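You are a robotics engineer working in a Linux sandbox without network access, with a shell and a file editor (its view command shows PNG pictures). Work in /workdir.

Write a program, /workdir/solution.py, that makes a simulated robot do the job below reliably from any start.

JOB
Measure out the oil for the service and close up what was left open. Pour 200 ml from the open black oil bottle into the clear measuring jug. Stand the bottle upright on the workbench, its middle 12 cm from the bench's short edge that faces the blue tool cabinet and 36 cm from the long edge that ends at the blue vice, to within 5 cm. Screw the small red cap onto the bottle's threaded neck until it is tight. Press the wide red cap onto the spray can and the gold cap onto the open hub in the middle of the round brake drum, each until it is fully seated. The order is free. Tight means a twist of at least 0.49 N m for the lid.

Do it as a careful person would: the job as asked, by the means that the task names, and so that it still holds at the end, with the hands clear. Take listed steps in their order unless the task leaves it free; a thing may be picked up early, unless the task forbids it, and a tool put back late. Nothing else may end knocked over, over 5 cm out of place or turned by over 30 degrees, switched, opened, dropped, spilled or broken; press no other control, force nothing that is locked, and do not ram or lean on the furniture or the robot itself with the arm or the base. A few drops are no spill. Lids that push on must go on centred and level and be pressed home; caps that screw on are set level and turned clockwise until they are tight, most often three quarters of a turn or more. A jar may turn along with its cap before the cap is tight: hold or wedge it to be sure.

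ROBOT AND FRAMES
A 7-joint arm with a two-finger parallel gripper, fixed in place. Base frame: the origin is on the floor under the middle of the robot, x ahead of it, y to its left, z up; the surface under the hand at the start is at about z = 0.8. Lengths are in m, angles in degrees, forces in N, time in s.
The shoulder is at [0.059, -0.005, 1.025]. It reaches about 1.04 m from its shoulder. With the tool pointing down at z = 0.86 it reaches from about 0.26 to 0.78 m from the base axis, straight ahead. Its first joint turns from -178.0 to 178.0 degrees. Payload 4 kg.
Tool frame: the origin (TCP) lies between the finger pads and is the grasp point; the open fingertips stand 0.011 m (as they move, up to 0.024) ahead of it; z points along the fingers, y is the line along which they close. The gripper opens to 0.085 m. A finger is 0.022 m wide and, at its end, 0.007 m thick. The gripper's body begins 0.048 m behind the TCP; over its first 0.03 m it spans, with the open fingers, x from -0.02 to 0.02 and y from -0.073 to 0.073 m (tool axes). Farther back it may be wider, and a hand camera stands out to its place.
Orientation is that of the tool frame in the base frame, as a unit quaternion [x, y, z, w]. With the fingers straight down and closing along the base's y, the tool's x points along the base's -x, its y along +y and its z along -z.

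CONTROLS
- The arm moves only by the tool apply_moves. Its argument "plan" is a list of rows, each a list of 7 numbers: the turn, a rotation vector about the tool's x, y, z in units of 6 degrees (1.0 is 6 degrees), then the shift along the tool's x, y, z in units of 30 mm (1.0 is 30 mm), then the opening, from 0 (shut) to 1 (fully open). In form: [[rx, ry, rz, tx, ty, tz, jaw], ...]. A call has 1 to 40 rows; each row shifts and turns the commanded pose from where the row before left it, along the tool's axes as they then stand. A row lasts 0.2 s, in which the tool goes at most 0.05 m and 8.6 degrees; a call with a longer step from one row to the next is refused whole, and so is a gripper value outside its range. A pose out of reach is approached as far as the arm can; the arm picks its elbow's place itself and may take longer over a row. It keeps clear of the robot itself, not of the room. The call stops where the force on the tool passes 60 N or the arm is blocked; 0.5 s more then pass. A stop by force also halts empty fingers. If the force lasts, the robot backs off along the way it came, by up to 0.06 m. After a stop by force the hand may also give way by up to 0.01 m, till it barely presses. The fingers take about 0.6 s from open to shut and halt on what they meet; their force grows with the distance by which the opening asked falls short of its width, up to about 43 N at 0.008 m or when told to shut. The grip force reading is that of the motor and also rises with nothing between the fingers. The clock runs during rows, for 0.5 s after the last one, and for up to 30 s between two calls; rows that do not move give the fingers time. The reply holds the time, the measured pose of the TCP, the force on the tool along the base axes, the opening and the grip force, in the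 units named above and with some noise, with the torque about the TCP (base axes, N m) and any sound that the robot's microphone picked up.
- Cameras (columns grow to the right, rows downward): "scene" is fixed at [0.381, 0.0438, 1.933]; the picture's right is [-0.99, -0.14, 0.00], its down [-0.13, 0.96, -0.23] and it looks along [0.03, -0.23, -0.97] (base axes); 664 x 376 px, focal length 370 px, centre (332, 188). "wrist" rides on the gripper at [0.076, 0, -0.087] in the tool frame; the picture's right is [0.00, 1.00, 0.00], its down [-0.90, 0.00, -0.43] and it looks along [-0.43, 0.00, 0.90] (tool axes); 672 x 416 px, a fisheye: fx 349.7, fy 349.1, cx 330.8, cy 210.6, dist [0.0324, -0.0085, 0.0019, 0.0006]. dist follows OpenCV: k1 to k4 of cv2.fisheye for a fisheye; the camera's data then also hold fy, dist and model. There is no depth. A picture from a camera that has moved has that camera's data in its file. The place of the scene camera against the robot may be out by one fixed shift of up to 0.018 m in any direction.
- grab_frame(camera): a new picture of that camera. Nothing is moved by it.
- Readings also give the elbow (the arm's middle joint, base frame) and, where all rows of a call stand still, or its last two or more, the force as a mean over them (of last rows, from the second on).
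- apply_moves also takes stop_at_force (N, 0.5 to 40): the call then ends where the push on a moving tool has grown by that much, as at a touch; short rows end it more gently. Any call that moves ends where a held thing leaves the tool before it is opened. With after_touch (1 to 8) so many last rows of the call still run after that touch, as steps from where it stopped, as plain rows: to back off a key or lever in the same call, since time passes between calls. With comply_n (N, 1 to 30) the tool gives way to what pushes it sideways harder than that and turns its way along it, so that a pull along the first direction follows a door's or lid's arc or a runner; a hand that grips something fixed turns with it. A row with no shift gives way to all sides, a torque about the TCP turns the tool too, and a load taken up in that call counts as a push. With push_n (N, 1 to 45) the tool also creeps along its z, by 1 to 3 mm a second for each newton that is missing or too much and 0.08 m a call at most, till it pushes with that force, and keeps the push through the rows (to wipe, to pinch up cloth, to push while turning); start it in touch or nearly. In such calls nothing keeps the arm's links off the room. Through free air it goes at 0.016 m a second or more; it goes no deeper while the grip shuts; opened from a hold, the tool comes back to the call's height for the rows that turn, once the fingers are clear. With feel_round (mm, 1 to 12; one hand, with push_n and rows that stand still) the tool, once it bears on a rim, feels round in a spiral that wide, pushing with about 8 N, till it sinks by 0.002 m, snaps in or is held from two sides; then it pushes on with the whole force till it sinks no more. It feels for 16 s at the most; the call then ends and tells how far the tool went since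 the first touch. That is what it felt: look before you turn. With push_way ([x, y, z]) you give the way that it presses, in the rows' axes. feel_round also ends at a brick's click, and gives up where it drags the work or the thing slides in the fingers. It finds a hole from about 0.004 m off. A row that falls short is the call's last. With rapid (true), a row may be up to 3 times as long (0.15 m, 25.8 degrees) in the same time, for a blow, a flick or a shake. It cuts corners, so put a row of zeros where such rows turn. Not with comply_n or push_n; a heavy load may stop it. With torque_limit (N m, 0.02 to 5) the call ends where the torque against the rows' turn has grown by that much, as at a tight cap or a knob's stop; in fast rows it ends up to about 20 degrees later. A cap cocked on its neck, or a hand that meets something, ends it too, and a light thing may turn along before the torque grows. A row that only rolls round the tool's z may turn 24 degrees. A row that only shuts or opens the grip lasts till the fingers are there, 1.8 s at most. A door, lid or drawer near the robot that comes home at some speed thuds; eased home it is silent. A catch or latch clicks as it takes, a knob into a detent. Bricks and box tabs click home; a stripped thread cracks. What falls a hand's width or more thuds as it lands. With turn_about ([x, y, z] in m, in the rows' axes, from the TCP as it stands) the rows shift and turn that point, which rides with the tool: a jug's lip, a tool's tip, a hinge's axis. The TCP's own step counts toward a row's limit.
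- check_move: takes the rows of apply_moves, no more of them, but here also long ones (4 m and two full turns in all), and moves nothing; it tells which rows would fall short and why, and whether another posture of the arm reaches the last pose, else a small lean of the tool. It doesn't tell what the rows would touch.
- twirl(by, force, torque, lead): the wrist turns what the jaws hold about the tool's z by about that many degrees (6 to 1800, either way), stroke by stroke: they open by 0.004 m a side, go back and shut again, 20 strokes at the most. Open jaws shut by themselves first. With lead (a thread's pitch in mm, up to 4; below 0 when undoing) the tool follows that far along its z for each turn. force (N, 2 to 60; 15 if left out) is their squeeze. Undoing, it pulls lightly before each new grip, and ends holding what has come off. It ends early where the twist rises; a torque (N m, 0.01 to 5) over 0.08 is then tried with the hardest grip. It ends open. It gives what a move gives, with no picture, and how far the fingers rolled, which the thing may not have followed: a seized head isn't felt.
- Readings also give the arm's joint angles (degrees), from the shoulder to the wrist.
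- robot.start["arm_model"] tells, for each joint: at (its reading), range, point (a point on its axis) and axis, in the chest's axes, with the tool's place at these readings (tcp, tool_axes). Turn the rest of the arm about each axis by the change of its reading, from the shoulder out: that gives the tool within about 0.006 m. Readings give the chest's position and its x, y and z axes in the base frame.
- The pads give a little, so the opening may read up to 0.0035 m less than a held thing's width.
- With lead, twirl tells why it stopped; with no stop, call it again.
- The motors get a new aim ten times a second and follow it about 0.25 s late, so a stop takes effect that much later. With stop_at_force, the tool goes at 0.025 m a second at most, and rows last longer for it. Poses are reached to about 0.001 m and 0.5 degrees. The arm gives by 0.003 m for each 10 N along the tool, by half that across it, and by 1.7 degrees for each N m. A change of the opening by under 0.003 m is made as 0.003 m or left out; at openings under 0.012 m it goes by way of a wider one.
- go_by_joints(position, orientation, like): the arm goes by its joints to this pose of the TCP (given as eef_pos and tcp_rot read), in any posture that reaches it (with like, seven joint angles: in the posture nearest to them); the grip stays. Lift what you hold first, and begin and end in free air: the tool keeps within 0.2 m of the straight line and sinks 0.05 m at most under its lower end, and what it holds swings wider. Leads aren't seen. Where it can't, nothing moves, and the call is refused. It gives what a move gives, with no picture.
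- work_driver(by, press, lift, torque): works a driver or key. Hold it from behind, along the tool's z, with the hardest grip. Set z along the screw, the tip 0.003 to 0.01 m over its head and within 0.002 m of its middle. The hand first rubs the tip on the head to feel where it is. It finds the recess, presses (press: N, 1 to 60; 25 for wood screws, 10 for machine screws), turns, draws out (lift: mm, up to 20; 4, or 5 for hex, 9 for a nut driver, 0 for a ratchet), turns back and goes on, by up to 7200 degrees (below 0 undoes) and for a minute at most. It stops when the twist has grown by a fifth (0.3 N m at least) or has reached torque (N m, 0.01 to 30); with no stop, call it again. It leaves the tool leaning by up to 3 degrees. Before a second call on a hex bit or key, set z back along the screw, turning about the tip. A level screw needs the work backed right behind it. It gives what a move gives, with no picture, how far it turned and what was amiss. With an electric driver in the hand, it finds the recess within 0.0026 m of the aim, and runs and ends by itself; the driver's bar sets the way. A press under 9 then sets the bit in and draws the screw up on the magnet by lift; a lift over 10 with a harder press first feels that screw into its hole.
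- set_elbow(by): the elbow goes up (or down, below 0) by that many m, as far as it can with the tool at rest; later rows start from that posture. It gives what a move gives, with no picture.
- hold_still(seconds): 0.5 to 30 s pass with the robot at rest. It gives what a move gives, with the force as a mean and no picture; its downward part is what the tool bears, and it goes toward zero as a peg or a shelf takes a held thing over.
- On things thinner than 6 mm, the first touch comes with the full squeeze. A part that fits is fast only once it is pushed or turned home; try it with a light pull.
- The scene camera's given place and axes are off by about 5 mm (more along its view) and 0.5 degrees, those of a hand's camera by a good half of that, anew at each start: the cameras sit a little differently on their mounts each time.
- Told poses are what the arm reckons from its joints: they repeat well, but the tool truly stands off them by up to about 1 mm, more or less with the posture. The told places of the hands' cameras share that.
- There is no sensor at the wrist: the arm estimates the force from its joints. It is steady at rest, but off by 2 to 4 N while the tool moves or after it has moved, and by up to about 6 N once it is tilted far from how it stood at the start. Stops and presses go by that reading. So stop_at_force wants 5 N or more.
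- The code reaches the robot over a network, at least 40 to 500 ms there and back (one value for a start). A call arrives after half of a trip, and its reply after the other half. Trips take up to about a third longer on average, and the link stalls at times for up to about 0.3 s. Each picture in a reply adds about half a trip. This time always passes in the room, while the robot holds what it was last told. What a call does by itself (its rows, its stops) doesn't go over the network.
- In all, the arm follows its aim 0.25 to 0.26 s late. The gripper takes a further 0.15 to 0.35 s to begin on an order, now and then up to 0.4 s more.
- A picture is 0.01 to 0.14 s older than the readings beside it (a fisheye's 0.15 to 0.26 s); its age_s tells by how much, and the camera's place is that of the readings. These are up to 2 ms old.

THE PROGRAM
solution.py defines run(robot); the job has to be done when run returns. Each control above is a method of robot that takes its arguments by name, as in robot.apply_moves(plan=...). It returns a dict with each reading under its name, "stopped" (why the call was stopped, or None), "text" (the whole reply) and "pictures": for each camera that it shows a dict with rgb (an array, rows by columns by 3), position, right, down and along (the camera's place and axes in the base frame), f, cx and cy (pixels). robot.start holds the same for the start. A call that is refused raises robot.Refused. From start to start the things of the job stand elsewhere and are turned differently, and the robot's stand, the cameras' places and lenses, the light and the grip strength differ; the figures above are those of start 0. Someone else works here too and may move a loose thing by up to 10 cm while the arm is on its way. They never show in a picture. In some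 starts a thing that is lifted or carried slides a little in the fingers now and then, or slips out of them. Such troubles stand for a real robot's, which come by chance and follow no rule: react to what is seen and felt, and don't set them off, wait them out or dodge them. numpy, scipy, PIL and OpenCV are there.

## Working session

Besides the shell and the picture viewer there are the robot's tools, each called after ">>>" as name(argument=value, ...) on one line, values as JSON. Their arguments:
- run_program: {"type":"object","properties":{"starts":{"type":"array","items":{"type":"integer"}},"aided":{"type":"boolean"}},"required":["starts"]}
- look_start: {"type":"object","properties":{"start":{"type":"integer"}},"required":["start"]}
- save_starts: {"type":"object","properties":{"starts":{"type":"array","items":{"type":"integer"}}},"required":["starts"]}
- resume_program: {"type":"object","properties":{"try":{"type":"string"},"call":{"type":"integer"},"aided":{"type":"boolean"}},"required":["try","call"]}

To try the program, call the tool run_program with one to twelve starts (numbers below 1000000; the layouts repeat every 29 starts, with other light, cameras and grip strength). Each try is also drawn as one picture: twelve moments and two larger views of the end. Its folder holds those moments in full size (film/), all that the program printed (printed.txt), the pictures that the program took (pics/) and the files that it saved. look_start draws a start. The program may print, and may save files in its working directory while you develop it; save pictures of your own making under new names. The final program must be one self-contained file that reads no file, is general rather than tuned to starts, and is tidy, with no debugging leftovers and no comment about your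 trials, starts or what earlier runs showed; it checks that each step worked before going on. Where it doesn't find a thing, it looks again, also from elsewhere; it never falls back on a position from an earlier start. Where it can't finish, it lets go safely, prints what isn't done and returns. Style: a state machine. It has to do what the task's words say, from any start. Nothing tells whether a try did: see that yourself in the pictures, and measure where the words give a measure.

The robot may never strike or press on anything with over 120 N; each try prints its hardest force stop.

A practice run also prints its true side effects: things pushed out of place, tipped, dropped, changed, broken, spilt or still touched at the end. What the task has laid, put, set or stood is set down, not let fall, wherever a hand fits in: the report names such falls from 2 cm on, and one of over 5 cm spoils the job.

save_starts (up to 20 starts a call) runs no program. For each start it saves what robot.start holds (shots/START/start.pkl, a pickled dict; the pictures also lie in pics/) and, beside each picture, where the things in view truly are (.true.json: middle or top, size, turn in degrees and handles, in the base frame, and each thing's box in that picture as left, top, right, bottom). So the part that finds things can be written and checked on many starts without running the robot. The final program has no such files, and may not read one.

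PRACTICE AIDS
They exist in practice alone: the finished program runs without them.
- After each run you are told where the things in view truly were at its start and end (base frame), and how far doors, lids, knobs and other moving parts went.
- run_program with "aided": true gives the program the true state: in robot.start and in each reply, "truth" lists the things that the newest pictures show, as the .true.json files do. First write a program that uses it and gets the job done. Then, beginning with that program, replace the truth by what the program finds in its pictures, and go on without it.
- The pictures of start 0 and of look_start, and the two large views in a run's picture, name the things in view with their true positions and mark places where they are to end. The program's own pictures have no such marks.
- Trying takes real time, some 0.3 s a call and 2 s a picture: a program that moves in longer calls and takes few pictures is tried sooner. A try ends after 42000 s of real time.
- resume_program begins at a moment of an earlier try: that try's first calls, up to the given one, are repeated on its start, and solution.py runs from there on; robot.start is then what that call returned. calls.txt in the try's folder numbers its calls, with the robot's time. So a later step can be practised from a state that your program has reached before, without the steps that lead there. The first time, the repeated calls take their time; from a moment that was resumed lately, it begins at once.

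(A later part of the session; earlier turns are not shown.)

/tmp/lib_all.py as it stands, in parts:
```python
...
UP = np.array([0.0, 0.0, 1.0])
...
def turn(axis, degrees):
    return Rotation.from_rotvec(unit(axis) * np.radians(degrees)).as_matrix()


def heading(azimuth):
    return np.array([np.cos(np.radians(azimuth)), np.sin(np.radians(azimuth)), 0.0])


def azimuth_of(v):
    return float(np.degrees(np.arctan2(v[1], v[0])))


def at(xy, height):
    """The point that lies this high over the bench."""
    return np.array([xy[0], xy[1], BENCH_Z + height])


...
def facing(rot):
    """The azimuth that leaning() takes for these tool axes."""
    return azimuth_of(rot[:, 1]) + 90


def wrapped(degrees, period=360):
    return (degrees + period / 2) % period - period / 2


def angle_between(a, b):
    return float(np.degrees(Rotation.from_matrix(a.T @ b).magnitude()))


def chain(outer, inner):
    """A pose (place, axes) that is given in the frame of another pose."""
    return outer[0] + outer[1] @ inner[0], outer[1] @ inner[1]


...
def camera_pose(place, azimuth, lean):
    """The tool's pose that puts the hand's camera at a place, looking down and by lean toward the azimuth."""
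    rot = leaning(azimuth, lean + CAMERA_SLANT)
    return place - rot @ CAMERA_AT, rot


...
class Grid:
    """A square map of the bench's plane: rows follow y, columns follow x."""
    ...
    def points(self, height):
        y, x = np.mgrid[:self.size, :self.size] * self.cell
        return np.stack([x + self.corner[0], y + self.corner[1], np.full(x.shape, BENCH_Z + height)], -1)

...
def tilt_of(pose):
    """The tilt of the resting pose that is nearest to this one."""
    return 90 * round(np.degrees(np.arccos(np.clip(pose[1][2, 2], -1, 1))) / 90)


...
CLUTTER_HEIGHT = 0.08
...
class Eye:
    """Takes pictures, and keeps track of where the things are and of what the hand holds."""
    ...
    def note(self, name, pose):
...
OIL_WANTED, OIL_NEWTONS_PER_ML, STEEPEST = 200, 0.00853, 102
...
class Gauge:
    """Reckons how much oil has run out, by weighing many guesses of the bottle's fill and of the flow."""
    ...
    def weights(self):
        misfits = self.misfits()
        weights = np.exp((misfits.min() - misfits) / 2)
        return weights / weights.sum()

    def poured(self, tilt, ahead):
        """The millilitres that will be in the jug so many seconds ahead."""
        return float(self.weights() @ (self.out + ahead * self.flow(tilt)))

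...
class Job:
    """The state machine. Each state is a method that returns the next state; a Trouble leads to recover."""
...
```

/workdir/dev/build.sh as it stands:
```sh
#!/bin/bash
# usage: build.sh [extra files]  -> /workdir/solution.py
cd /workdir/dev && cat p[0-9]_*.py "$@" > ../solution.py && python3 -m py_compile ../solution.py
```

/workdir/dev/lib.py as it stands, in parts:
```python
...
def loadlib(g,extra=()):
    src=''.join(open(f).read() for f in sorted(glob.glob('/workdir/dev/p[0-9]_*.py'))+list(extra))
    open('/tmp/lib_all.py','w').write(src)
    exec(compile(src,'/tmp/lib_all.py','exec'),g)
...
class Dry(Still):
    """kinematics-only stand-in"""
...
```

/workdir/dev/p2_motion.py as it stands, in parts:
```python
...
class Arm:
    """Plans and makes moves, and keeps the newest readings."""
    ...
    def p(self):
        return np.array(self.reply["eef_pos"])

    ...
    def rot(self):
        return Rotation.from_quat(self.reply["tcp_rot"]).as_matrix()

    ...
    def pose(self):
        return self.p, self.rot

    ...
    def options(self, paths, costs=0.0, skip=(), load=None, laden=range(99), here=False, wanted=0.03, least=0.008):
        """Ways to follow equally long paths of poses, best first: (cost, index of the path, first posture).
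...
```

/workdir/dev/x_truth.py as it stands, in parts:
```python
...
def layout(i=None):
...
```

```bash
cd /workdir/dev; cat > x_log.py <<'EOF'


# ---- dev logging (not part of the final program)
import os, pickle, sys, time
_LOG=open('log.txt','w'); _N=[0]; _TRUTH=[None]; _JOB=[None]; _T0=time.time()
def log(*a):
    t=_JOB[0].arm.reply['time'] if _JOB[0] else 0
    print('%6.1f'%t,*a,file=_LOG,flush=True)
def _key(t):
    n=t['name']
    if n=='lid': return 'small cap' if max(t['size'])<0.055 else 'wide cap'
    return {'grease cap':'gold cap','motor oil bottle':'bottle','measuring jug':'jug','penetrating oil can':'can','brake drum':'drum','mower cylinder head':'head'}.get(n)
_SEEN={}; TORQUE=True
def _true(name):
    t=(_TRUTH[0] or {}).get(name)
    if t is None: return None
    c=np.array(t['centre'])
    return c-0.015*heading(t['yaw']) if name=='jug' else c
def _mid(name,pose): return pose[0]+pose[1][:,2]*{'bottle':.1115,'small cap':.011,'wide cap':.023,'gold cap':.015,'can':.081}.get(name,0)
class _Robot:
    def __init__(s,r): s.r=r; s.start=r.start; s.Refused=r.Refused; s.n=0
    def __getattr__(s,k):
        f=getattr(s.r,k)
        def g(**kw):
            s.n+=1
            try: r=f(**kw)
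            except s.r.Refused as e: log('   REFUSED',k,str(e)[:150]); raise
            extra=[l for l in r['text'].split('\n') if l.split(':')[0].strip() not in ('time','eef_pos','tcp_rot','force','torque','gripper_width','grasp_force','joint angles','elbow','chest position','chest axes','mean force','',"joints allow a turn about the tool's z of",'stops so far') and k!='grab_frame']
            opt={a:b for a,b in kw.items() if a in('push_n','feel_round','stop_at_force')}
            roll=k=='apply_moves' and len(kw['plan'])==2 and kw['plan'][0][2] and not any(kw['plan'][0][3:6])
            if r.get('stopped') or any('heard' in l for l in extra) or ('push_n' in opt and not roll):
                log('   #%d'%s.n,k,opt,r['eef_pos'],'F',r['force'],'w',r['gripper_width'],'|'.join(extra)[:200])
            if r.get('truth'):
                _TRUTH[0]={_key(t):t for t in r['truth'] if _key(t)}
                for n,t in _TRUTH[0].items():
                    held=_JOB[0] and (n in _JOB[0].eye.held or (n=='small cap' and n in _JOB[0].seated))
                    if n in _SEEN and not held and not _SEEN[n][2] and np.linalg.norm(np.array(t['centre'])-_SEEN[n][0])>0.004: log('   MOVED',n,_SEEN[n][0],'(t=%.1f)'%_SEEN[n][1],'->',t['centre'],'yaw',t['yaw'],'tilt',t['tilt'])
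                    _SEEN[n]=(t['centre'],_JOB[0].arm.reply['time'],held)
            if TORQUE and roll:
                T=_TRUTH[0] or {}; rel='rel %.1f'%wrapped(T['small cap']['yaw']-T['bottle']['yaw'],180) if 'small cap' in T and 'bottle' in T else ''
                log('      roll',round(kw['plan'][0][2]*6,1),'az %.1f'%facing(Rotation.from_quat(r['tcp_rot']).as_matrix()),'T',r['torque'],'F',r['force'],r['eef_pos'],rel)
            s.last=r
            return r
        return g
def _snap(self,_f=Eye.snap):
    v=_f(self); r=self.robot.last; _N[0]+=1; who=sys._getframe(1).f_code.co_name
    pickle.dump({'pic':r['pictures']['wrist'],'p':self.arm.p,'R':self.arm.rot,'w':self.arm.width,'truth':_TRUTH[0] if r.get('truth') else None,'mount':self.mount,'tint':self.tint,'things':dict(self.things),'held':dict(self.held),'who':who,'corner':self.corner},open('v%02d.pkl'%_N[0],'wb'))
    return v
Eye.snap=_snap
_Q=[]
def best_fit(*a,_f=best_fit,**k):
    r=_f(*a,**k); _Q.append(r[1]); return r
def _spot(self,name,*views,_f=Eye.spot):
    _Q.clear(); r=_f(self,name,*views); t=_true(name); P=self.things[name]
    log('  v%02d spot'%_N[0],name,'moved',None if r is None else round(r*1e3,1),'q',np.round(_Q[:5],2),'tilt',tilt_of(P),*(('err',(1e3*(_mid(name,P)-t)[:2]).round(1),'true tilt',_TRUTH[0][name]['tilt']) if t is not None else (P[0].round(4),)))
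    return r
Eye.spot=_spot
def _survey(self,names,*a,_f=Eye.survey):
    r=_f(self,names,*a); log('  v%02d survey'%_N[0],{n:self.things[n][0][:2].round(3).tolist() if n in self.things else None for n in names},'missed',r); return r
Eye.survey=_survey
def _refit(self,name,view,_f=Eye.refit_load):
    b=self.held[name]; a=_f(self,name,view); t=(_TRUTH[0] or {}).get(name); W=chain(self.arm.pose,a)
    log('  v%02d refit'%_N[0],name,'same' if a is b else (1e3*(_mid(name,a)-_mid(name,b))).round(1),round(angle_between(a[1],b[1]),1),'w',self.arm.width,*(('err',(1e3*(np.array(t['centre'])-_mid(name,W))).round(1),'tilt',t['tilt'],'model %.1f'%np.degrees(np.arccos(min(1,W[1][2,2])))) if t else ()))
    return a
Eye.refit_load=_refit
def _follow(self,poses,*a,_f=Arm.follow,**k):
    r=_f(self,poses,*a,**k)
    if not r and not self.reply['stopped']: log('   SHORT',(1e3*(self.p-poses[-1][0])).round(1),round(angle_between(self.rot,poses[-1][1]),1),self.reply['joint angles'],self.reply['text'][-200:].replace('\n','|'))
    return r
Arm.follow=_follow
def read_oil(*a,_f=read_oil):
    r=_f(*a); log('  v%02d OIL'%_N[0],r); return r
def _weigh(self,n,_f=Gauge.weigh):
    _f(self,n); j=_JOB[0]; t=np.degrees(np.arccos(np.clip(j.arm.rot[2]@j.eye.held['bottle'][1][:,2],-1,1))); w=self.weights(); T=(_TRUTH[0] or {}).get('bottle',{})
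    log('      weigh tilt %.2f F %.3f'%(t,n),'n',len(self.rest),'poured %.1f ahead %.1f left %.0f sd %.0f'%(self.poured(t,0),self.poured(t,1.4),w@self.left,np.sqrt(w@self.left**2-(w@self.left)**2)),'true tilt',T.get('tilt'),'real %.0f'%(time.time()-_T0))
Gauge.weigh=_weigh
def _wrap(name,show=False):
    f=getattr(Job,name)
    def g(self,*a,**k):
        if not show: log('#%d'%self.robot.n,name,self.duty,'(real %.0f)'%(time.time()-_T0))
        try: r=f(self,*a,**k)
        except Trouble as e:
            if not show: log('TROUBLE',e)
            raise
        if show: log('    ',name,[x for x in a if isinstance(x,(int,float,str))],'->',r if r is not None else '','w',self.arm.width,self.arm.reply['grasp_force'],'z',self.arm.p[2],'lean %.0f'%np.degrees(np.arccos(-np.clip(self.arm.rot[2,2],-1,1))))
        return r
    g.__name__=name; setattr(Job,name,g)
for _n in 'survey choose take_cap fetch_cap set_cap press_cap check_cap take_bottle measure pour stand_bottle run_down wedge check_bottle recover finish shift put_down'.split():
    if hasattr(Job,_n): _wrap(_n)
for _n in 'tighten take set_down'.split(): _wrap(_n,True)
SKIP=()
def run(robot):
    job=_JOB[0]=Job(_Robot(robot))
    if 'pour' in SKIP:
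        global read_oil
        _r=read_oil
        read_oil=lambda *a:(_r(*a),200.)[1]
    for d in SKIP:
        if d in job.todo: job.todo.remove(d)
    try: job.run()
    finally: log('end: calls',job.robot.n,'real %.0f s'%(time.time()-_T0),'cpu %.0f'%time.process_time(),'todo',job.todo,'failures',dict(job.failures))
EOF
echo "SKIP=('pour',)" > x_nopour.py
cat > plan29.py <<'EOF'
# dry planning over all layouts with truth instead of vision
from lib import *
loadlib(globals(),['x_truth.py'])
class TrueEye(Eye):
    def survey(s,names,swing=0):
        if s.corner is not None: return []
        T=s.T; Rb=turn(UP,T['yaw']); s.corner=at(T['corner'],0),Rb; s.note('vice',(at(T['B'](.2545,.43),0),Rb))
        T['jug']=T['jugbox']-0.015*heading(T['jug_yaw'])[:2]
        for n in names:
            k=n.split()[0]; s.note(n,(at(T[k],0),turn(UP,T.get(k+'_yaw',0))))
        g=Grid(0.6*heading(azimuth_of(s.middle)),0.6,0.003); xy=g.points(0)[...,:2]; b=(xy-T['B'](0,0))@Rb[:2,:2]
        d=np.minimum(np.linalg.norm(xy-T['head'],axis=-1)-0.068,np.hypot(np.maximum(0,b[...,0]+0.36),np.maximum(0,0.1-b[...,1])))
        s.room.layers=[(g,d,CLUTTER_HEIGHT)]; s.bare=g,np.ones_like(d)
        s.arm.reach([[camera_pose(at(0.53*heading(azimuth_of(s.middle)-24),0.52),azimuth_of(s.middle)-24,-3)]])
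        return []
    def snap(s): return None
    def past_load(s,v): return v
    def refit_load(s,n,v): return s.held[n]
    def spot(s,*a): return 0.0
    def follow_others(s,*a): return False
read_oil=lambda *a: LV.pop(0)
def best_fit(sh,v,g,sp): return (g[0][0],j.eye.things['bottle'][1]@turn(UP,37)),1
Job.check_hold=lambda *a:None
Arm.grips=lambda s:bool(j.eye.held)
Job.tighten=lambda s,*a:(s.arm.roll([2]*22),True)[1]
def _press(s,*a,**k): s.sounds='snap'
Arm.press=_press
_touch=Arm.touch
def touch(s,p,f): _touch(s,p,f); return f==7
Arm.touch=touch
Gauge.poured=lambda s,t,a: 200 if t>92 or s.time>1e5 else 0
Gauge.tilt_for=lambda s,e: STEEPEST
_reach=Arm.reach
def reach(s,paths,costs=0.0,upright=None,**k):
    nm=sys._getframe(1).f_code.co_name
    if nm in('face','survey'): return _reach(s,paths,costs,upright,**k)
    o=s.options(paths,**k); t=time.time(); i=_reach(s,paths,costs,upright,**k); c=min(x[0] for x in o if x[1]==i)
    if nm=='take' and sys._getframe(2).f_code.co_name=='shift': nm='SHIFT'
    if nm=='take' and sys._getframe(2).f_code.co_name=='fetch_cap': nm='FETCH'
    R=paths[i][-1][1]; print('%s %d/%.1f/%.0f'%(nm[:5],len(o),c,np.degrees(np.arccos(-np.clip(R[2,2],-1,1)))),end='|'); return i
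Arm.reach=reach
def make(i):
    global LV,j
    LV=[0,200]; rb=Dry(i,Kinematics); j=Job(rb); j.eye=TrueEye(rb,j.arm,j.room); j.eye.T=layout(i); return j
if __name__=='__main__':
  for i in map(int,sys.argv[1:]):
    make(i); t=time.time(); print(i,end=' ')
    j.run(); print(' %.0fs'%(time.time()-t),flush=True)
EOF
export OMP_NUM_THREADS=1; timeout 300 python3 plan29.py 0 2 2>&1 | tail -20
```

```text
0 take 876/0.2/15|set_c 25/0.2/15|take 312/0.3/15|set_c 61/0.1/15|SHIFT 415/0.2/0|take 41/0.3/54|measu 322/0.1/54|pour 84/0.8/97|measu 322/0.2/54|The jug holds 200 ml.
put_d 187/0.2/54|take 72/0.5/0|set_c 21/0.5/0|wedge 45/0.4/0| 18s
2 take 876/0.1/25|set_c 40/0.1/25|take 266/0.2/15|set_c 21/0.1/15|take 23/1.5/62|measu 247/0.2/62|pour 134/0.3/96|measu 247/0.2/62|The jug holds 200 ml.
put_d 207/0.2/62|take 69/0.5/0|set_c 17/0.6/0|wedge 65/0.4/0| 11s
```

```bash
cd /workdir/dev; export OMP_NUM_THREADS=1; (timeout 560 python3 plan29.py 1 3 4 5 6 7 8 9 10 11 12 13 14 > /tmp/a.txt 2>&1 &); timeout 560 python3 plan29.py 15 16 17 18 19 20 21 22 23 24 25 26 27 28 > /tmp/b.txt 2>&1; sleep 20; cat /tmp/a.txt /tmp/b.txt | tr '\n' ' ' | sed 's/The jug holds 200 ml. //g; s/s \([0-9]* \)/s\n\1/g'
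```

```text
1 take 606/0.2/15|set_c 59/0.1/15|take 159/0.2/25|set_c 48/0.2/25|SHIFT 66/0.2/20|take 28/0.4/70|measu 287/0.1/70|pour 5/0.6/94|measu 287/0.2/70|put_d 221/0.5/70|take 67/0.3/0|set_c 22/0.4/0|wedge 54/0.6/0| 11s
3 take 879/0.2/15|set_c 37/0.1/15|take 153/0.2/25|set_c 19/0.1/25|take 7/1.4/54|measu 391/0.2/54|pour 86/0.4/97|measu 391/0.2/54|put_d 229/0.2/54|take 69/0.5/0|set_c 17/0.6/0|wedge 65/0.4/0| 12s
4 take 925/0.2/0|set_c 119/0.2/0|take 564/0.2/15|set_c 27/0.1/15|take 6/0.8/54|measu 253/0.4/54|pour 64/0.8/97|measu 253/0.4/54|put_d 192/0.2/54|take 69/0.5/0|set_c 12/0.5/0|wedge 51/0.3/0| 15s
5 take 926/0.2/15|set_c 60/0.2/15|take 207/0.3/0|set_c 146/0.1/0|take 5/1.6/54|measu 236/0.5/54|pour 58/0.6/97|measu 236/0.5/54|put_d 192/0.4/54|take 69/0.1/0|set_c 12/0.3/0|wedge 33/1.5/0| 15s
6 take 919/0.1/25|set_c 33/0.2/25|take 445/0.3/0|set_c 147/0.1/0|take 31/1.0/54|measu 234/0.2/54|pour 91/0.6/97|measu 234/0.2/54|put_d 196/0.8/54|take 87/0.5/0|set_c 14/0.5/0|wedge 60/0.3/0| 16s
7 take 887/0.1/15|set_c 32/0.1/15|take 329/0.1/25|set_c 18/0.1/25|SHIFT 374/0.2/0|take 36/0.6/62|measu 200/0.1/62|pour 87/0.2/96|measu 200/0.2/62|put_d 175/0.4/62|take 79/0.2/0|set_c 13/0.3/0|wedge 66/0.3/0| 14s
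8 take 917/0.1/15|set_c 45/0.2/15|take 182/0.1/45|set_c 11/0.3/45|take 16/0.7/54|measu 231/0.3/54|pour 57/0.4/97|measu 231/0.3/54|put_d 201/0.3/54|take 66/0.5/0|set_c 24/0.7/0|wedge 59/0.4/0| 9s
9 take 797/0.1/25|set_c 18/0.1/25|SHIFT 215/0.1/25|take 87/0.2/25|set_c 62/0.1/25|take 32/0.4/62|measu 271/0.1/62|pour 94/0.2/96|measu 271/0.2/62|put_d 179/0.1/62|take 78/0.2/0|set_c 19/0.3/0|wedge 63/0.4/0| 13s
10 take 730/0.1/25|set_c 37/0.1/25|take 157/0.3/25|set_c 51/0.2/25|take 16/0.7/54|measu 397/0.2/54|pour 61/0.8/97|measu 397/0.1/54|put_d 246/0.2/54|take 65/0.3/0|set_c 18/0.3/0|wedge 52/0.4/0| 12s
11 take 820/0.1/25|set_c 9/0.2/25|take 16/1.2/45|set_c 66/0.1/45|SHIFT 294/0.2/0|take 31/0.5/62|measu 98/0.1/62|pour 47/0.2/96|measu 98/0.2/62|put_d 122/0.2/62|take 82/0.2/0|set_c 9/0.2/0|wedge 46/0.3/0| 13s
12 take 851/0.1/25|set_c 19/0.2/25|take 6/1.4/25|set_c 13/0.2/25|take 31/0.5/62|measu 229/0.2/62|pour 122/0.2/96|measu 229/0.2/62|put_d 178/0.2/62|take 79/0.3/0|set_c 20/0.3/0|wedge 71/0.3/0| 11s
13 take 652/0.1/35|set_c 21/0.1/35|take 83/0.3/35|set_c 20/0.1/35|take 35/0.5/62|measu 248/0.1/62|pour 112/0.3/96|measu 248/0.3/62|put_d 253/0.1/62|take 79/0.2/0|set_c 20/0.3/0|wedge 63/0.3/0| 10s
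14 take 868/0.1/25|set_c 22/0.2/25|take 325/0.1/25|set_c 19/0.1/25|SHIFT 432/0.2/0|take 37/0.5/70|measu 203/0.2/70|pour 104/0.2/94|measu 203/0.2/70|put_d 157/0.4/70|take 72/0.5/0|set_c 14/0.5/0|wedge 54/0.3/0| 15s
15 take 733/0.1/35|set_c 25/0.1/35|SHIFT 142/0.2/25|take 17/0.7/45|set_c 60/0.1/45|take 31/0.1/62|measu 313/0.1/62|pour 52/0.2/96|measu 313/0.2/62|put_d 198/0.1/62|take 88/0.3/0|set_c 20/0.3/0|wedge 76/0.5/0| 11s
16 take 918/0.1/15|set_c 32/0.2/15|take 84/0.3/35|set_c 35/0.1/35|take 35/0.4/70|measu 130/0.3/70|pour 59/0.2/94|measu 130/0.3/70|put_d 129/0.1/70|take 66/0.5/0|set_c 24/0.7/0|wedge 59/0.4/0| 10s
17 take 877/0.2/15|set_c 25/0.2/15|take 136/0.2/25|set_c 37/0.1/25|take 24/0.8/62|measu 328/0.2/62|pour 19/0.4/96|measu 328/0.3/62|put_d 236/0.3/62|take 67/0.5/0|set_c 22/0.7/0|wedge 54/0.6/0| 10s
18 take 759/0.2/15|set_c 44/0.1/15|take 241/0.3/15|set_c 22/0.1/15|take 38/1.2/70|measu 144/0.2/70|pour 77/0.2/94|measu 144/0.3/70|put_d 113/0.3/70|take 79/0.5/0|set_c 12/0.5/0|wedge 46/0.5/0| 13s
19 take 887/0.1/15|set_c 20/0.2/15|take 316/0.2/15|set_c 43/0.1/15|take 27/1.4/62|measu 220/0.3/62|pour 23/0.3/96|measu 220/0.2/62|put_d 150/0.2/62|take 79/0.5/0|set_c 13/0.5/0|wedge 55/0.3/0| 12s
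20 take 918/0.1/15|set_c 61/0.1/15|take 176/0.1/35|set_c 14/0.1/35|take 12/0.8/70|measu 128/0.4/70|pour 104/0.5/94|measu 128/0.2/70|put_d 130/0.1/70|take 66/0.5/0|set_c 24/0.7/0|wedge 59/0.4/0| 11s
21 take 872/0.1/25|set_c 37/0.1/25|SHIFT 224/0.1/25|take 54/0.6/15|set_c 69/0.1/15|take 22/0.6/62|measu 254/0.1/62|pour 114/0.3/96|measu 254/0.1/62|put_d 205/0.4/62|take 69/0.3/0|set_c 17/0.3/0|wedge 41/1.5/0| 13s
22 take 930/0.1/15|set_c 33/0.1/15|take 292/0.1/25|set_c 20/0.1/25|take 31/0.4/70|measu 175/0.3/70|pour 80/0.2/94|measu 175/0.2/70|put_d 173/0.2/70|take 70/0.5/0|set_c 18/0.6/0|wedge 69/0.3/0| 17s
23 take 828/0.1/15|set_c 33/0.1/15|take 177/0.2/25|set_c 56/0.1/25|take 7/1.1/70|measu 101/0.6/70|pour 94/0.3/94|measu 101/0.6/70|put_d 148/0.6/70|take 70/0.3/0|set_c 22/0.4/0|wedge 74/0.4/0| 16s
24 take 526/0.2/0|set_c 121/0.1/0|take 281/0.1/35|set_c 16/0.1/35|take 8/0.7/70|measu 169/0.4/70|pour 67/0.2/94|measu 169/0.5/70|put_d 174/0.5/70|take 70/0.1/0|set_c 18/0.4/0|wedge 42/1.5/0| 12s
25 take 766/0.1/25|set_c 10/0.2/25|take 71/0.1/35|set_c 15/0.1/35|SHIFT 124/0.2/20|take 28/0.4/70|measu 253/0.2/70|pour 116/0.2/94|measu 253/0.2/70|put_d 179/0.1/70|take 69/0.3/0|set_c 24/0.4/0|wedge 71/0.3/0| 13s
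26 take 824/0.1/25|set_c 34/0.1/25|take 252/0.1/35|set_c 38/0.1/35|take 5/2.0/54|measu 180/0.5/54|pour 45/0.5/97|measu 180/0.2/54|put_d 130/0.1/54|take 78/0.2/0|set_c 9/0.2/0|wedge 46/0.3/0| 12s
27 take 826/0.1/25|set_c 18/0.1/25|take 166/0.1/35|set_c 12/0.1/35|take 28/0.4/62|measu 282/0.1/62|pour 122/0.5/96|measu 282/0.2/62|put_d 211/0.1/62|take 79/0.5/0|set_c 18/0.6/0|wedge 69/0.5/0| 10s
28 take 930/0.1/15|set_c 22/0.2/15|take 216/0.1/35|set_c 34/0.1/35|take 30/0.5/70|measu 152/0.2/70|pour 78/0.2/94|measu 152/0.2/70|put_d 173/0.2/70|take 70/0.5/0|set_c 18/0.6/0|wedge 69/0.3/0| 12s 
```

```bash
cd /workdir; dev/build.sh x_log.py x_nopour.py
```

```text
(no output)
```

>>> run_program(starts=[0,1,9,15,12,23], aided=true)

```text
start 0: the program ran to its end; ended at 325 s after 182 calls; force stops 0; side effects: none; picture: runs/029_start0/film.png
truly, at the start (base frame, m): motor oil bottle middle [0.397, 0.014, 0.911], turned 45.0 degrees; measuring jug middle [0.591, -0.133, 0.872], turned -31.0 degrees; workbench top top [0.552, -0.226, 0.8], turned 135.0 degrees; penetrating oil can middle [0.61, -0.374, 0.881], turned 79.0 degrees; brake drum middle [0.433, -0.663, 0.834], turned 7.0 degrees; spark plug middle [0.361, -0.332, 0.843], turned 149.0 degrees; mower cylinder head middle [0.361, -0.332, 0.818], turned 149.0 degrees; lid middle [0.24, -0.368, 0.811], turned 135.0 degrees
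truly, at the end (base frame, m): motor oil bottle middle [0.287, -0.211, 0.911], turned 29.0 degrees; measuring jug middle [0.591, -0.133, 0.872], turned -31.0 degrees; workbench top top [0.552, -0.226, 0.8], turned 135.0 degrees; penetrating oil can middle [0.609, -0.373, 0.881], turned 79.0 degrees; brake drum middle [0.433, -0.663, 0.834], turned 7.0 degrees; lid middle [0.287, -0.211, 1.016], turned 77.0 degrees; vice jaw middle [0.028, -0.311, 0.87], slid to 0.0 (shut 0.0, open 0.08); spark plug middle [0.361, -0.332, 0.843], turned 149.0 degrees; vice screw bar middle [-0.025, -0.258, 0.846], turned to 0.0 degrees (shut 0.0, open 200.0); mower cylinder head middle [0.361, -0.332, 0.818], turned 149.0 degrees
truly, parts that move: vice jaw slides from 0 (shut) to 80 (open) mm: -0 at the start, -0 to -0 on the way, 0 at the end; first side latch turns from 0 (shut) to 80 (open) degrees: 55 at the start, 55 to 55 on the way, 55 at the end; vice screw bar turns from 0 (shut) to 200 (open) degrees: -0 at the start, -0 to -0 on the way, 0 at the end; second front latch turns from 0 (shut) to 80 (open) degrees: 55 at the start, 55 to 55 on the way, 55 at the end
The jug holds 200 ml.

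start 1: the program ran to its end; ended at 352 s after 195 calls; force stops 0; side effects: none; picture: runs/029_start1/film.png
truly, at the start (base frame, m): motor oil bottle middle [0.729, -0.28, 0.911], turned -135.0 degrees; measuring jug middle [0.708, -0.49, 0.872], turned 98.0 degrees; workbench top top [0.63, -0.55, 0.8], turned 90.0 degrees; penetrating oil can middle [0.555, -0.494, 0.881], turned -128.0 degrees; brake drum middle [0.205, -0.686, 0.834], turned -75.0 degrees; vice jaw middle [0.2, -0.239, 0.87], slid to -0.0 (shut 0.0, open 0.08); vice screw bar middle [0.2, -0.165, 0.846], turned to -0.0 degrees (shut 0.0, open 200.0); lid middle [0.31, -0.43, 0.811], turned 90.0 degrees; grease cap middle [0.19, -0.53, 0.815], turned 90.0 degrees; spark plug middle [0.42, -0.49, 0.843], turned 104.0 degrees; wheel nut middle [0.23, -0.643, 0.856], turned -75.0 degrees; mower cylinder head middle [0.42, -0.49, 0.818], turned 104.0 degrees
truly, at the end (base frame, m): motor oil bottle middle [0.458, -0.361, 0.911], turned 170.0 degrees; measuring jug middle [0.708, -0.49, 0.872], turned 98.0 degrees; workbench top top [0.63, -0.55, 0.8], turned 90.0 degrees; penetrating oil can middle [0.555, -0.494, 0.881], turned -128.0 degrees; brake drum middle [0.205, -0.686, 0.834], turned -75.0 degrees; lid middle [0.458, -0.361, 1.016], turned -70.0 degrees; vice jaw middle [0.2, -0.239, 0.87], slid to 0.0 (shut 0.0, open 0.08); lid middle [0.555, -0.494, 0.953], turned 107.0 degrees; vice screw bar middle [0.2, -0.165, 0.846], turned to 0.0 degrees (shut 0.0, open 200.0); spark plug middle [0.42, -0.49, 0.843], turned 104.0 degrees; mower cylinder head middle [0.42, -0.49, 0.818], turned 104.0 degrees
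truly, parts that move: vice jaw slides from 0 (shut) to 80 (open) mm: -0 at the start, -0 to -0 on the way, 0 at the end; vice screw bar turns from 0 (shut) to 200 (open) degrees: -0 at the start, -0 to -0 on the way, 0 at the end; first side latch turns from 0 (shut) to 80 (open) degrees: 55 at the start, 55 to 55 on the way, 55 at the end; second front latch turns from 0 (shut) to 80 (open) degrees: 55 at the start, 55 to 55 on the way, 55 at the end
The jug holds 200 ml.

start 9: the program ran to its end; ended at 369 s after 216 calls; force stops 0; side effects: none; picture: runs/029_start9/film.png
truly, at the start (base frame, m): motor oil bottle middle [0.539, 0.003, 0.911], turned -128.0 degrees; measuring jug middle [0.677, -0.139, 0.872], turned -135.0 degrees; workbench top top [0.693, -0.226, 0.8], turned 135.0 degrees; penetrating oil can middle [0.643, -0.371, 0.881], turned 138.0 degrees; brake drum middle [0.585, -0.619, 0.834], turned -61.0 degrees; vice jaw middle [0.169, -0.311, 0.87], slid to -0.0 (shut 0.0, open 0.08); vice screw bar middle [0.117, -0.258, 0.846], turned to -0.0 degrees (shut 0.0, open 200.0); lid middle [0.382, -0.368, 0.811], turned 135.0 degrees; grease cap middle [0.368, -0.523, 0.815], turned 135.0 degrees
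truly, at the end (base frame, m): motor oil bottle middle [0.424, -0.213, 0.911], turned 179.0 degrees; measuring jug middle [0.677, -0.139, 0.872], turned -135.0 degrees; workbench top top [0.693, -0.226, 0.8], turned 135.0 degrees; penetrating oil can middle [0.662, -0.335, 0.881], turned 138.0 degrees; brake drum middle [0.585, -0.619, 0.834], turned -61.0 degrees; grease cap middle [0.585, -0.619, 0.875], turned 139.0 degrees; wheel nut middle [0.537, -0.605, 0.856], turned -61.0 degrees; wheel nut middle [0.598, -0.571, 0.856], turned -61.0 degrees; lid middle [0.662, -0.335, 0.953], turned 153.0 degrees; wheel nut middle [0.571, -0.667, 0.856], turned -61.0 degrees; wheel nut middle [0.633, -0.632, 0.856], turned -61.0 degrees; lid middle [0.424, -0.213, 1.016], turned -77.0 degrees; spark plug middle [0.502, -0.332, 0.843], turned 149.0 degrees; mower cylinder head middle [0.502, -0.332, 0.818], turned 149.0 degrees; first side latch middle [0.726, -0.661, 0.835], turned to 55.0 degrees (shut 0.0, open 80.0)
truly, parts that move: vice jaw slides from 0 (shut) to 80 (open) mm: -0 at the start, -0 to -0 on the way, 0 at the end; vice screw bar turns from 0 (shut) to 200 (open) degrees: -0 at the start, -0 to -0 on the way, 0 at the end; first side latch turns from 0 (shut) to 80 (open) degrees: 55 at the start, 55 to 55 on the way, 55 at the end
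take_cap: the fingers don't hold the gold cap
The jug holds 200 ml.

start 15: the program ran to its end; ended at 448 s after 285 calls; force stops 0; side effects: none; picture: runs/029_start15/film.png
truly, at the start (base frame, m): motor oil bottle middle [0.367, -0.421, 0.911], turned 177.0 degrees; measuring jug middle [0.506, -0.592, 0.872], turned 31.0 degrees; workbench top top [0.43, -0.65, 0.8], turned 90.0 degrees; penetrating oil can middle [0.267, -0.736, 0.881], turned 63.0 degrees; brake drum middle [-0.011, -0.85, 0.834], turned 41.0 degrees; vice jaw middle [0.0, -0.34, 0.87], slid to -0.0 (shut 0.0, open 0.08); vice screw bar middle [0.0, -0.265, 0.846], turned to -0.0 degrees (shut 0.0, open 200.0)
truly, at the end (base frame, m): motor oil bottle middle [0.234, -0.472, 0.911], turned 140.0 degrees; measuring jug middle [0.506, -0.592, 0.872], turned 31.0 degrees; workbench top top [0.43, -0.65, 0.8], turned 90.0 degrees; penetrating oil can middle [0.282, -0.712, 0.881], turned 82.0 degrees; brake drum middle [-0.011, -0.85, 0.834], turned 41.0 degrees; lid middle [0.234, -0.472, 1.016], turned -107.0 degrees; vice jaw middle [0.0, -0.34, 0.87], slid to 0.0 (shut 0.0, open 0.08)
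truly, parts that move: vice jaw slides from 0 (shut) to 80 (open) mm: -0 at the start, -0 to -0 on the way, 0 at the end; vice screw bar turns from 0 (shut) to 200 (open) degrees: -0 at the start, -0 to -0 on the way, 0 at the end; first side latch turns from 0 (shut) to 80 (open) degrees: 55 at the start, 55 to 55 on the way, 55 at the end
take_cap: a move fell short: stopped in row 7: the held thing left the tool; the commanded pose is now the measured one
The jug holds 200 ml.
fetch_cap: the hand can't get at the wide cap
fetch_cap: the hand can't get at the wide cap
fetch_cap: the hand can't get at the wide cap
fetch_cap: the hand can't get at the wide cap
Not done: the wide cap is not pressed home on the spray can

start 12: the program ran to its end; ended at 340 s after 192 calls; force stops 0; side effects: none; picture: runs/029_start12/film.png
truly, at the start (base frame, m): motor oil bottle middle [0.452, 0.377, 0.911], turned -85.0 degrees; measuring jug middle [0.631, 0.296, 0.872], turned 80.0 degrees; workbench top top [0.65, 0.33, 0.8], turned 180.0 degrees; penetrating oil can middle [0.806, 0.252, 0.881], turned -173.0 degrees; brake drum middle [0.877, 0.011, 0.834], turned -96.0 degrees
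truly, at the end (base frame, m): motor oil bottle middle [0.464, 0.142, 0.911], turned -134.0 degrees; measuring jug middle [0.631, 0.296, 0.872], turned 80.0 degrees; workbench top top [0.65, 0.33, 0.8], turned 180.0 degrees; penetrating oil can middle [0.803, 0.252, 0.881], turned -173.0 degrees; brake drum middle [0.877, 0.011, 0.834], turned -96.0 degrees; lid middle [0.464, 0.142, 1.016], turned -16.0 degrees; vice jaw middle [0.34, -0.1, 0.87], slid to 0.0 (shut 0.0, open 0.08); vice screw bar middle [0.265, -0.1, 0.846], turned to 0.0 degrees (shut 0.0, open 200.0); spark plug middle [0.59, 0.12, 0.843], turned -166.0 degrees; mower cylinder head middle [0.59, 0.12, 0.818], turned -166.0 degrees
truly, parts that move: vice jaw slides from 0 (shut) to 80 (open) mm: -0 at the start, -0 to -0 on the way, 0 at the end; vice screw bar turns from 0 (shut) to 200 (open) degrees: -0 at the start, -0 to -0 on the way, 0 at the end; first side latch turns from 0 (shut) to 80 (open) degrees: 55 at the start, 55 to 55 on the way, 55 at the end
The jug holds 200 ml.

start 23: the program ran to its end; ended at 806 s after 486 calls; force stops 0; side effects: none; picture: runs/029_start23/film.png
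truly, at the start (base frame, m): motor oil bottle middle [0.374, 0.316, 0.911], turned 173.0 degrees; measuring jug middle [0.408, 0.463, 0.872], turned 75.0 degrees; workbench top top [0.65, 0.43, 0.8], turned 180.0 degrees; penetrating oil can middle [0.63, 0.366, 0.881], turned -18.0 degrees; brake drum middle [0.807, -0.001, 0.834], turned 135.0 degrees; spark plug middle [0.59, 0.22, 0.843], turned -166.0 degrees; vice jaw middle [0.34, 0.0, 0.87], slid to -0.0 (shut 0.0, open 0.08); lid middle [0.53, 0.11, 0.811], turned 180.0 degrees; mower cylinder head middle [0.59, 0.22, 0.818], turned -166.0 degrees; vice screw bar middle [0.265, 0.0, 0.846], turned to -0.0 degrees (shut 0.0, open 200.0)
truly, at the end (base frame, m): motor oil bottle middle [0.447, 0.271, 0.911], turned 146.0 degrees; measuring jug middle [0.408, 0.463, 0.872], turned 75.0 degrees; workbench top top [0.65, 0.43, 0.8], turned 180.0 degrees; penetrating oil can middle [0.63, 0.366, 0.881], turned -18.0 degrees; brake drum middle [0.807, -0.001, 0.834], turned 135.0 degrees; lid middle [0.447, 0.271, 1.016], turned -9.0 degrees; vice jaw middle [0.34, 0.0, 0.87], slid to 0.0 (shut 0.0, open 0.08)
truly, parts that move: vice jaw slides from 0 (shut) to 80 (open) mm: -0 at the start, -0 to -0 on the way, 0 at the end; vice screw bar turns from 0 (shut) to 200 (open) degrees: -0 at the start, -0 to -0 on the way, 0 at the end; first side latch turns from 0 (shut) to 80 (open) degrees: 55 at the start, 55 to 55 on the way, 55 at the end
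set_cap: the gold cap does not go onto its seat
take_cap: a move fell short: stopped in row 4: the held thing left the tool; the commanded pose is now the measured one
The jug holds 200 ml.
take_cap: the wide cap does not stay in place
take_cap: the wide cap does not stay in place
take_cap: the wide cap does not stay in place
take_cap: the wide cap does not stay in place
Not done: the wide cap is not pressed home on the spray can
```

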